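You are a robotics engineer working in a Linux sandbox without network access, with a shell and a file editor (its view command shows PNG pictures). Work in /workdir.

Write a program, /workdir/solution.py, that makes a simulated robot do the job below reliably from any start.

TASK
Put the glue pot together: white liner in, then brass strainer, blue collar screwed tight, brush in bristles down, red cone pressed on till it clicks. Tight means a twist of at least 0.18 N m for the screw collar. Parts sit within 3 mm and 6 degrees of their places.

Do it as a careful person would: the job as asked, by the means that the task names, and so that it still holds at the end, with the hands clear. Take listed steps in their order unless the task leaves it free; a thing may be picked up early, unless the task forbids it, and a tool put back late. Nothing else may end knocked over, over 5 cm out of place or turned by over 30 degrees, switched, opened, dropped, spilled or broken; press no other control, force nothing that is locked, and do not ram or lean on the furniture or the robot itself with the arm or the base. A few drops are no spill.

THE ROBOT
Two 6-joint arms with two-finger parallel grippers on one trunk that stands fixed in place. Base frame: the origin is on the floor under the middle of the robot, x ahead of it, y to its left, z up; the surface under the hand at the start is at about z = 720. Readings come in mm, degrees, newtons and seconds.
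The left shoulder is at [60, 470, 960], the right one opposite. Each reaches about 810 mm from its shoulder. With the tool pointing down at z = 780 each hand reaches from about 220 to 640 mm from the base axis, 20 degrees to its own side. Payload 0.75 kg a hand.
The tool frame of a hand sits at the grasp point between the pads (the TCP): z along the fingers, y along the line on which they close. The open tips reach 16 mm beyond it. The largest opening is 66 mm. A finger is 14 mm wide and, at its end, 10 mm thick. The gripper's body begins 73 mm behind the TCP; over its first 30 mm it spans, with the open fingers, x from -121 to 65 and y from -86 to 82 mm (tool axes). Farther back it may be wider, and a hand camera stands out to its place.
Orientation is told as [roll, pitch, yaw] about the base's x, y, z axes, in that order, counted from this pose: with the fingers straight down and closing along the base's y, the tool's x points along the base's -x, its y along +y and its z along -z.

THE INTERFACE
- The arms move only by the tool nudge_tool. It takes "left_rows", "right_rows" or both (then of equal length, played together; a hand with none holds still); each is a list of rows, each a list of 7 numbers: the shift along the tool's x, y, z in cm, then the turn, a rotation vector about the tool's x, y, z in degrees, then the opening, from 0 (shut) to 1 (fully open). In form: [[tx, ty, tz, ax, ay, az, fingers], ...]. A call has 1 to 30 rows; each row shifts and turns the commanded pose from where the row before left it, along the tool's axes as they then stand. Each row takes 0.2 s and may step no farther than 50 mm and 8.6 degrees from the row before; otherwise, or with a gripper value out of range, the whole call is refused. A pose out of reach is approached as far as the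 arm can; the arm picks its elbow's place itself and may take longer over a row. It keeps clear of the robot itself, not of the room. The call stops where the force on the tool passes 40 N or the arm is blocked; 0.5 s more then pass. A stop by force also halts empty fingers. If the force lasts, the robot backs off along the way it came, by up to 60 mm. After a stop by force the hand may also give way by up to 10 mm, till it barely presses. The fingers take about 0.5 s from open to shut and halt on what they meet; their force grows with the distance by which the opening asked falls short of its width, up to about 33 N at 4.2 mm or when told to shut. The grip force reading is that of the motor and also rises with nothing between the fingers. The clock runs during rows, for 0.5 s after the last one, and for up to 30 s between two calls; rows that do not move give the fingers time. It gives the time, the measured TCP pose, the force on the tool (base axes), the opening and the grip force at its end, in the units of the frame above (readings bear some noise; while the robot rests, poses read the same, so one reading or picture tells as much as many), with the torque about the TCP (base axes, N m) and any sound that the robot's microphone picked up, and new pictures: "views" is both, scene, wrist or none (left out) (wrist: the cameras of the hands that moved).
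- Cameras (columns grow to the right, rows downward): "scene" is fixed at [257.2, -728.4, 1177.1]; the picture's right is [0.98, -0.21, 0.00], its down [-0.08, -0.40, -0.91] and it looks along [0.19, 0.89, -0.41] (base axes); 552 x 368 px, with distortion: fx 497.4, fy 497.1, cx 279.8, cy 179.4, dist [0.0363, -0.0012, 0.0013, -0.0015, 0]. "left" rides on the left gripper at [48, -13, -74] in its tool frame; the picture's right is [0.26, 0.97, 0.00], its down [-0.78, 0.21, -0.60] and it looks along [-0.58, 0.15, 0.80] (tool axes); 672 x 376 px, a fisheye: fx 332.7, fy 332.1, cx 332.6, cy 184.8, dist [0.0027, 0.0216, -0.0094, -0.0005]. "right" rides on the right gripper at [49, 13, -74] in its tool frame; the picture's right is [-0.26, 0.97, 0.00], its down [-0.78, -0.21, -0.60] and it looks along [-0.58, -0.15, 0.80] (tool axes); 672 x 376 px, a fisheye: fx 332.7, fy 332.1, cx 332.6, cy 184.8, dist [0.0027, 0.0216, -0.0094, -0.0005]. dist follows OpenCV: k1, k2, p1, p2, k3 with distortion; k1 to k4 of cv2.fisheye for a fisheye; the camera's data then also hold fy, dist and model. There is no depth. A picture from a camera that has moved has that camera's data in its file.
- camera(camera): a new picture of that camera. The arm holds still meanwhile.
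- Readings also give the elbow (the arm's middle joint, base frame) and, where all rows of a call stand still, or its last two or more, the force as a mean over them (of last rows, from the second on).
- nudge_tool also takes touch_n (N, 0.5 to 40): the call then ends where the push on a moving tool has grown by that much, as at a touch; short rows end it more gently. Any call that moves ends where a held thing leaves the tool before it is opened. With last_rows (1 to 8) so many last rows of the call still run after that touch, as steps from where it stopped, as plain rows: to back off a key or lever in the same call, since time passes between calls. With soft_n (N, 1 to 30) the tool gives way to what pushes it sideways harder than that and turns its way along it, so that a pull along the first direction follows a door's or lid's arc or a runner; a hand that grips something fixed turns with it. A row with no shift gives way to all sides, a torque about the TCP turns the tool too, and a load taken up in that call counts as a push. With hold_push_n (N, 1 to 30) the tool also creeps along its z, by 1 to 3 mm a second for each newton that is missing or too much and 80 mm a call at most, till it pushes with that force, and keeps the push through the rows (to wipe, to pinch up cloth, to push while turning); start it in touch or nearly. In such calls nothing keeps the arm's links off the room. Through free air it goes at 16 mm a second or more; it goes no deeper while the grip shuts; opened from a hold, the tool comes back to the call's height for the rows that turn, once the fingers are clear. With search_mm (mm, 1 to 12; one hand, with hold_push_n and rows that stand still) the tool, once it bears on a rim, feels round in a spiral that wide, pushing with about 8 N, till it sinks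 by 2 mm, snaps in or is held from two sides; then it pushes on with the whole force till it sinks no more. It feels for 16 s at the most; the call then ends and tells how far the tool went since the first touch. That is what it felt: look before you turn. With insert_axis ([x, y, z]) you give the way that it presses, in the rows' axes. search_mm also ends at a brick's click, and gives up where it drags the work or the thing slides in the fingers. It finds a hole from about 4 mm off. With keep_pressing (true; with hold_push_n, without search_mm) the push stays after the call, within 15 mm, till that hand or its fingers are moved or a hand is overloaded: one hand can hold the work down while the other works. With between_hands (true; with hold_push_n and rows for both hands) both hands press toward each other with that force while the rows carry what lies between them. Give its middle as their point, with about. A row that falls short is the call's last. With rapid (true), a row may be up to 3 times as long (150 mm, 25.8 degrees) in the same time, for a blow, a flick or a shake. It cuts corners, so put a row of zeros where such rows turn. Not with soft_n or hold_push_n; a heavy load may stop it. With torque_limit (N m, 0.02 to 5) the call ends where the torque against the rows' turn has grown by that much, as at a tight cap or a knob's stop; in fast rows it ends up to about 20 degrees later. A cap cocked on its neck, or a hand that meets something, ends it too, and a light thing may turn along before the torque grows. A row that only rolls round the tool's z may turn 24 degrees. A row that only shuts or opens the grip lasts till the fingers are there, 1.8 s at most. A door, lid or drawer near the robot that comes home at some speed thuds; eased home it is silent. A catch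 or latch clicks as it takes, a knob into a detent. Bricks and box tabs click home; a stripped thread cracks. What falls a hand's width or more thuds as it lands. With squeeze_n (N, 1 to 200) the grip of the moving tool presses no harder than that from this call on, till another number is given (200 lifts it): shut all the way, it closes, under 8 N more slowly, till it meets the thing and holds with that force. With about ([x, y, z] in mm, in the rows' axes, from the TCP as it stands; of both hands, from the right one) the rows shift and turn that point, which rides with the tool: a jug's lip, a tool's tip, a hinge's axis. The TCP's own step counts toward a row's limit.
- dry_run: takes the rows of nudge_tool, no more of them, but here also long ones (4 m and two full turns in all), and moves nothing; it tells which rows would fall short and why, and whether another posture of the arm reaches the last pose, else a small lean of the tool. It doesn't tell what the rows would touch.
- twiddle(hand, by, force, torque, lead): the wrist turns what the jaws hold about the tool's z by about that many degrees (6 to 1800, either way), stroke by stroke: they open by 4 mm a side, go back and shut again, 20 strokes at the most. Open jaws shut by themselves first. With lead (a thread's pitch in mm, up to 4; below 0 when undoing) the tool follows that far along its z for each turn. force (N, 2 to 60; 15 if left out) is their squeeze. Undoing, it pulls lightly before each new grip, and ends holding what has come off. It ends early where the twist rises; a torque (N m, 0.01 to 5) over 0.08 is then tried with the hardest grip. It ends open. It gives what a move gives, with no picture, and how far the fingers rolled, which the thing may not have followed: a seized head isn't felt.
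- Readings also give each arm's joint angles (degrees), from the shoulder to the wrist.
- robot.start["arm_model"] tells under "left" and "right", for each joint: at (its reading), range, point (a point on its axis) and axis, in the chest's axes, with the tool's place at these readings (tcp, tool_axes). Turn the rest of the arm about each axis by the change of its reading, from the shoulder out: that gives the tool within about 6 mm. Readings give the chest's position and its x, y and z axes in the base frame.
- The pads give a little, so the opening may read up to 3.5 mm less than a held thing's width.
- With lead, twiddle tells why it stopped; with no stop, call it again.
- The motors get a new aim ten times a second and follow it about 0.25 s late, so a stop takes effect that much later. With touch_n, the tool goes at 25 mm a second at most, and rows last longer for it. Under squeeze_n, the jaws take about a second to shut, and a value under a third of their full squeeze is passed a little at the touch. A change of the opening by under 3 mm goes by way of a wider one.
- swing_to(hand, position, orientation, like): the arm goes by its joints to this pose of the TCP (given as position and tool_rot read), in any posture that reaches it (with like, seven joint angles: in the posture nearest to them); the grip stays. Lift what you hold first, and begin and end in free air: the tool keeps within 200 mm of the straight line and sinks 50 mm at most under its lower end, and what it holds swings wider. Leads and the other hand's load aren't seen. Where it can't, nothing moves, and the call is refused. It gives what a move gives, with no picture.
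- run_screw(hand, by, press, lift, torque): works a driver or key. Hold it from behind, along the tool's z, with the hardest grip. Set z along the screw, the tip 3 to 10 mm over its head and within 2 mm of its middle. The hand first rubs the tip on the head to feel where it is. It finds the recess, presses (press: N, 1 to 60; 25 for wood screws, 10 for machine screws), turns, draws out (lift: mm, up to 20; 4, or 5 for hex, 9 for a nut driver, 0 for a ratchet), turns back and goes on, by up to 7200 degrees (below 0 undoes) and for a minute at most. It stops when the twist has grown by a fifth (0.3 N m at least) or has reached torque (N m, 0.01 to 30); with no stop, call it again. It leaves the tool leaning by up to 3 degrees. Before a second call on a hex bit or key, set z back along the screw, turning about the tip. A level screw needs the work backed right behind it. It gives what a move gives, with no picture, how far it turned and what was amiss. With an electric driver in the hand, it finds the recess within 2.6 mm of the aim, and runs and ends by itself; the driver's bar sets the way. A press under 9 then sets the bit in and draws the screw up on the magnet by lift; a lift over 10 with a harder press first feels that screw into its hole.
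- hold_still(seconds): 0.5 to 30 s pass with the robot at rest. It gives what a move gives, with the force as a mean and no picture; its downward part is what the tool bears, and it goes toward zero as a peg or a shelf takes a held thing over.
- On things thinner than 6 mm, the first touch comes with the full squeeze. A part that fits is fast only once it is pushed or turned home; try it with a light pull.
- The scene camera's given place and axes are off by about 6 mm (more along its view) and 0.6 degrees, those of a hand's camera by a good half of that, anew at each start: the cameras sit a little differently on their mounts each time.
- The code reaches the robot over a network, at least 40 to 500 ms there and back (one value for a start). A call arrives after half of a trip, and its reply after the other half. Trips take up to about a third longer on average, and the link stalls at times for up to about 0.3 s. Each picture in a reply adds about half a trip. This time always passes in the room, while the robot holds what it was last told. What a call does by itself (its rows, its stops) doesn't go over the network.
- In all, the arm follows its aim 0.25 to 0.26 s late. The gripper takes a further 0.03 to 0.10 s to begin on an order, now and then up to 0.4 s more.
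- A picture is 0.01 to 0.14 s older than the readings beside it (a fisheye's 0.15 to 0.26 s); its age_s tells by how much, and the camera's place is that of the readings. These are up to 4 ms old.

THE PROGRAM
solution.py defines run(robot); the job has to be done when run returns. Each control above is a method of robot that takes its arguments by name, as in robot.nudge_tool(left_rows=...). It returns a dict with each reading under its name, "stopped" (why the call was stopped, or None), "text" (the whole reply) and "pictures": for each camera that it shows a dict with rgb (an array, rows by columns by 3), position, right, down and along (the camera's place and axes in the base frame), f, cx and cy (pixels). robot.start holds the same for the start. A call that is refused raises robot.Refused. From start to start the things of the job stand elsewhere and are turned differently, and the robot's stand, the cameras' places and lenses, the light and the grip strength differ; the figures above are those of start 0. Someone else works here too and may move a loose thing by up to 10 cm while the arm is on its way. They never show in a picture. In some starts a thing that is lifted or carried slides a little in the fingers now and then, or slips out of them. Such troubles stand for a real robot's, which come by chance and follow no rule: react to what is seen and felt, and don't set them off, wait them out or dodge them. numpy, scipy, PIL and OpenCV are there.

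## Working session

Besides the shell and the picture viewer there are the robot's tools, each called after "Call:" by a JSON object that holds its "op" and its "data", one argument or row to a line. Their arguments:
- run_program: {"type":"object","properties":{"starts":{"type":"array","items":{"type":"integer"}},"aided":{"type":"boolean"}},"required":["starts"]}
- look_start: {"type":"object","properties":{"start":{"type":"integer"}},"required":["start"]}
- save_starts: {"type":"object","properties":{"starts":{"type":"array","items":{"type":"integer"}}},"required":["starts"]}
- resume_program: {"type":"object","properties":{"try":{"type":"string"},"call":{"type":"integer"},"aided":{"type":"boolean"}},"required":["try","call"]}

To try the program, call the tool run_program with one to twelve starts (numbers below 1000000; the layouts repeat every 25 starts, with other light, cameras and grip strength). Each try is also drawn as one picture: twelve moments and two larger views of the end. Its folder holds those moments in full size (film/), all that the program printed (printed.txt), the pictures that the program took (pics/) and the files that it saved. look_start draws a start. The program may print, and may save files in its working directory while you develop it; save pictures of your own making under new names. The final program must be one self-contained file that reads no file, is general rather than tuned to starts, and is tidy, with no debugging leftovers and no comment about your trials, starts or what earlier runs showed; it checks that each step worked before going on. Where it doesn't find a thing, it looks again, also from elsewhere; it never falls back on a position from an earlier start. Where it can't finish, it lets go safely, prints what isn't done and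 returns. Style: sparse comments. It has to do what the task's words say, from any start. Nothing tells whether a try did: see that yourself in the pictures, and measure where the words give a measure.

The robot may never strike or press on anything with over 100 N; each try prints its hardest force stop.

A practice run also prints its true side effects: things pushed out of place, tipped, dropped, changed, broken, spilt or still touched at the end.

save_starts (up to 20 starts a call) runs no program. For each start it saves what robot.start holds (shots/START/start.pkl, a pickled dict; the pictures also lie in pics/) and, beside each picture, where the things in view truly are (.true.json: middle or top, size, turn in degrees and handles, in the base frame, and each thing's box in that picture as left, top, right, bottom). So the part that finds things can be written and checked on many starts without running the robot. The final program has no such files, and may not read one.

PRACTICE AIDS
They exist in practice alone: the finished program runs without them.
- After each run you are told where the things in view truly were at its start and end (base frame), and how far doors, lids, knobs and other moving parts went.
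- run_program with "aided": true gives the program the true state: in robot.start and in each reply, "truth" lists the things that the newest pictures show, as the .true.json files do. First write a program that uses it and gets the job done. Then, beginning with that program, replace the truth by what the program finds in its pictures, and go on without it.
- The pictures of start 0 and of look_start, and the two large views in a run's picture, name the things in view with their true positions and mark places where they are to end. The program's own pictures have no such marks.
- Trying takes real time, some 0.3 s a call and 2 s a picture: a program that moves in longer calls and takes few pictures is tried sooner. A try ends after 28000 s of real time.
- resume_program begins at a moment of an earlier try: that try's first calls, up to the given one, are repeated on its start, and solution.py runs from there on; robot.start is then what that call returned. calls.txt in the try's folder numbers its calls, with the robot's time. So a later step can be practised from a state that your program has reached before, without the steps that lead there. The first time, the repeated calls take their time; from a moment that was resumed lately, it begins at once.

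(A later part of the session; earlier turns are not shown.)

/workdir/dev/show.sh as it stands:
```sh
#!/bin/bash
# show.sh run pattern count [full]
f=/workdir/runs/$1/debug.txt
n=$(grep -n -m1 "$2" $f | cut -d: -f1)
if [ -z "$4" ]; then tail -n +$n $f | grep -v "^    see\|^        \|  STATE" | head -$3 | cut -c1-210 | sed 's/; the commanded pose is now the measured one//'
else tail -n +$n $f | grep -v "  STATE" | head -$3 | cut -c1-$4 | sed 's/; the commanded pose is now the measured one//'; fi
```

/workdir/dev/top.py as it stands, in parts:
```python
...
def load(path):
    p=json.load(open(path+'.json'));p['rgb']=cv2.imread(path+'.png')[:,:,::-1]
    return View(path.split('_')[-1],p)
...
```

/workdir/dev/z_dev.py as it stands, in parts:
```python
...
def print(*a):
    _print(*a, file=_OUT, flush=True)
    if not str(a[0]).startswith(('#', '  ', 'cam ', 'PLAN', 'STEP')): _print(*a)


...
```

View /tmp/o.png

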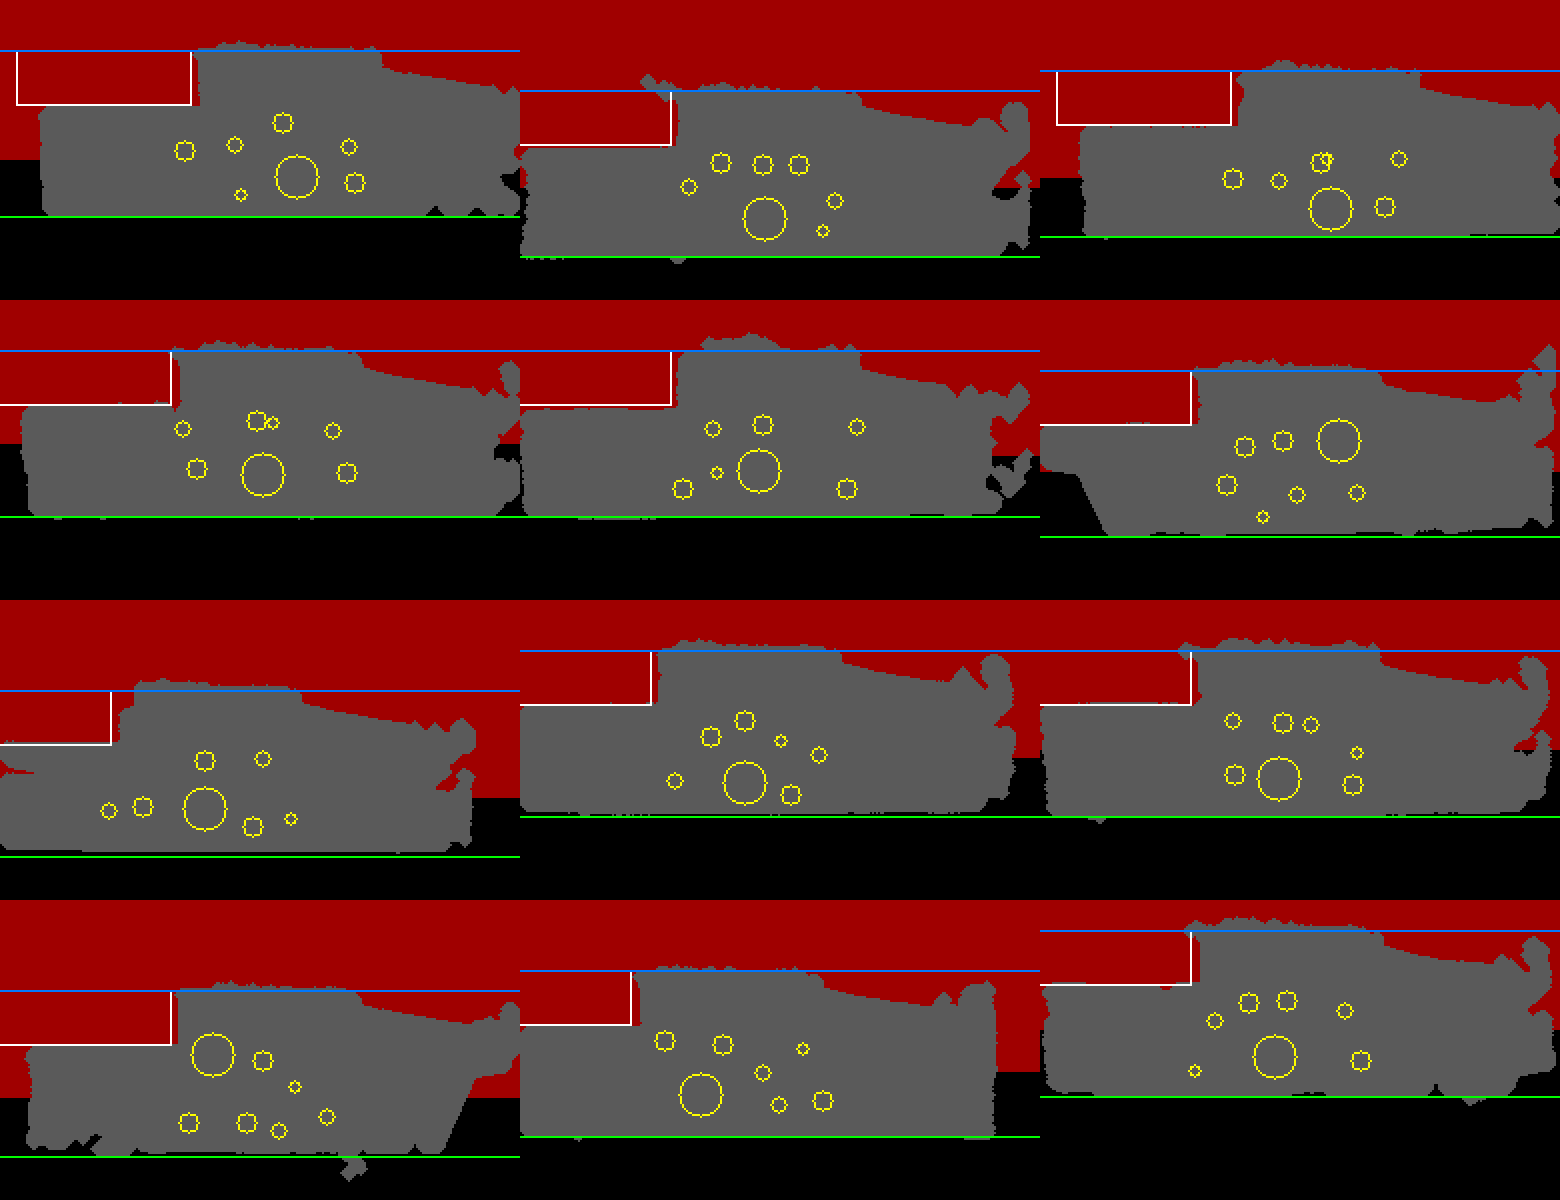

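```bash
cd /workdir && for r in runs/018_*; do echo -n "$r: "; awk '/^STEP insert/{printf "| %s ", substr($3,1,3)} /hold_p/ && !/torque/ && !/hold_p=8/{ if ($0 ~ /search/) printf "S"; else printf "p"} /seating/ && !/collar \[[0-5]/{gsub(/[\[\]]/," "); printf "%.0f ", $3}' $r/debug.txt | cut -c1-230; echo; done; dev/show.sh 018_start13 "STEP insert strainer" 32 300 | grep -v "see #"; python - <<'E'
import json
for t in json.load(open('/workdir/shots/11/pics/000_right.true.json'))['things']:
    if 'brush' in t['name']: print(t)
E
```

```text
runs/018_start0: | lin 67 p12 p10 p9 6 | str 68 p2 2 | col p| bru p1 | con p1 1 p

runs/018_start1: | lin 68 p45 p23 p14 p11 | str 67 p5 5 | col p-0 | bru p1 | con p-0 

runs/018_start11: | lin 65 p30 p8 8 | str 66 p8 8 | col p

runs/018_start12: | lin 69 p38 p5 4 | str 67 p7 6 | col p7 7 6 7 7 | bru p1 | con p0 1 p

runs/018_start13: | lin 64 p22 p8 8 | str 66 p23 p22 23 | str 68 p7 7 | col p6 | bru p0 | con p1 

runs/018_start18: p| lin 67 p10 p10 10 | str 68 p9 9 p| col p6 6 | bru p1 | con p-0 

runs/018_start20: | lin 68 p59 S60 S60 S40 | lin 67 p56 S55 55 | lin 66 p56 S54 54 | lin 68 p55 p55 S55 S37 | lin 67 p56 S39 p37 37 | lin 67 p55 p49 p36 p34 | lin 68 p16 p16 15 | str 68 p67 S44 p40 p35 | str 68 p29 p29 29 | str 68 p27 p27 27 | str 

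runs/018_start3: | lin 69 p9 9 | str 68 p7 7 | col p6 6 | bru p0 | con p1 1 p

runs/018_start4: | lin 67 p9 9 | str 70 p12 p12 11 | col p| bru p1 | con p0 1 p

runs/018_start5: | lin 66 p27 p7 7 | str 69 p9 9 | col p| bru p1 | con p0 1 1 p-0 p

runs/018_start7: | lin 69 p38 p20 p15 p8 | str 67 p10 9 | col p6 6 | bru p1 | con p0 

runs/018_start9: | lin 67 p7 7 | str 68 p5 5 | col pp6 -0 | bru p0 | con p1 1 p

STEP insert strainer left
#45 t145.0 nudge l n12  p[475.9  41.  909.5] F[ 2.6 -2.7 -3.3] Tz-0.01 op48.3/33.6 
        pot*[472.6  49.4 720.5][0. 0.] T[ 3.4 -2.4  0. ]t0y-94 | lin*[472.8  49.2 737.3][ 0.2 -0.1] at[ 0.3 -0.2 16.9] T[ 4.  -2.1  0.5]t0y-175 | str*[471.8  54.2 837. ][ 0.1 -0.4] in[22.1  0.7 67.4][-15.5  -0.5 -55.1] pot[ -0.7   4.8 116.5] T[ 4.2 -3.   0.3]t1y-137
#47 t150.3 nudge l n9  p[477.4  36.2 885.4] F[-4.1  5.   1.4] Tz0.01 op48.3/33.7 
    miss [0.9 2.1 0.3]
        pot*[472.6  49.4 720.4][ 0. -0.] T[ 3.4 -2.4  0.1]t0y-94 | lin*[472.8  49.3 737.3][0.2 0. ] at[ 0.2 -0.2 16.8] T[ 4.1 -2.3  0.5]t0y-175 | str*[473.6  49.3 812.3][ 0.2 -0. ] in[22.1  0.7 67.4][-15.5  -0.5 -55.1] pot[ 1.  -0.2 91.9] T[ 4.3 -3.2 -0. ]t0y-137
    miss [1.  2.3 0.2]
    seating strainer [65.7  1.   0.2]
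#49 t159.2 nudge l n27 hold_p=5 p[479.   33.9 842.4] F[-3.4  4.4  9.7] Tz0.03 op48.3/33.3 
    seating strainer [22.8  3.6  0.2]
#50 t162.7 nudge l n13 hold_p=6 p[479.1  33.8 842.1] F[-5.4  5.7  7.6] Tz0.0 op48.3/32.5 
    seating strainer [22.5  3.8  0.1]
        pot*[472.9  49.2 720.4][ 0.1 -0. ] T[ 3.1 -2.1  0.1]t0y-94 | lin*[473.   49.  737.3][0.2 0.1] at[ 0.1 -0.1 16.8] T[ 3.9 -2.1  0.5]t2y-175 | str*[472.1  50.  769.3][ 3.2 -2.9] in[26.7  1.1 65.9][-19.7  -0.9 -53.8] pot[-0.8  0.9 48.9] T[ 4.  -2.2  0.1]t5y-137
    seating strainer [22.7  1.2  4.3]
#52 t168.7 nudge l n13  p[474.8  36.2 891.9] F[ 7.1 -7.7 -2.5] Tz0.0 op48.3/32.9 
With the strainer: the strainer does not go in.
STEP insert strainer left
#53 t171.1 nudge l n7  p[477.2  37.1 914. ] F[-8.  8. -1.] Tz0.03 op48.3/32.5 
        pot*[472.9  49.2 720.3][ 0.1 -0. ] T[ 3.  -2.2  0.2]t0y-94 | lin*[473.   49.1 737.2][0.2 0.1] at[ 0.1 -0.1 16.9] T[ 3.8 -2.1 -0.4]t0y-176 | str*[474.6  48.8 840.4][-0.   0.3] in[26.7  1.  65.9][-19.6  -0.8 -53.8] pot[  1.6  -0.5 120.1] T[ 4.4 -2.  -0.1]t0y-137
#55 t176.6 nudge l n9  p[474.2  38.6 885.1] F[-3.1  2.7  1.3] Tz-0.04 op48.3/33.1 
    miss [3.1 3.1 0.5]
#56 t179.2 nudge l n9  p[477.1  35.9 888.5] F[ 2.1 -1.2  2.3] Tz-0.01 op48.3/33.1 
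    miss [1.8 0.1 0.2]
#57 t181.9 nudge l n9  p[475.1  36.9 888.9] F[ 2.4 -1.3  3.1] Tz0.02 op48.3/33.2 
    miss [0.2 0.5 0.3]
        pot*[472.8  49.3 720.3][ 0.1 -0. ] T[ 3.1 -2.3  0.2]t0y-94 | lin*[473.   49.1 737.2][0.2 0.1] at[ 0.1 -0.1 16.9] T[ 3.9 -2.2 -0.4]t0y-176 | str*[472.8  49.3 814.8][-0.2 -0.1] in[26.7  1.  65.9][-19.6  -0.8 -53.8] pot[-0.   0.  94.5] T[ 3.3 -2.2 -0.5]t0y-138
    miss [0.1 0.3 0.3]
{'name': 'pot brush', 'centre': [503.0, -78.0, 785.0], 'size': [31.0, 31.0, 114.0], 'yaw': 73.0, 'tilt': 0, 'foot_top_z': [728.0, 842.0], 'box': [489, 58, 546, 111]}
{'name': 'brush holder', 'centre': [498.0, -56.0, 749.0], 'size': [60.0, 60.0, 58.0], 'yaw': -99.0, 'tilt': 0, 'foot_top_z': [720.0, 778.0], 'box': [483, 30, 541, 85]}
```

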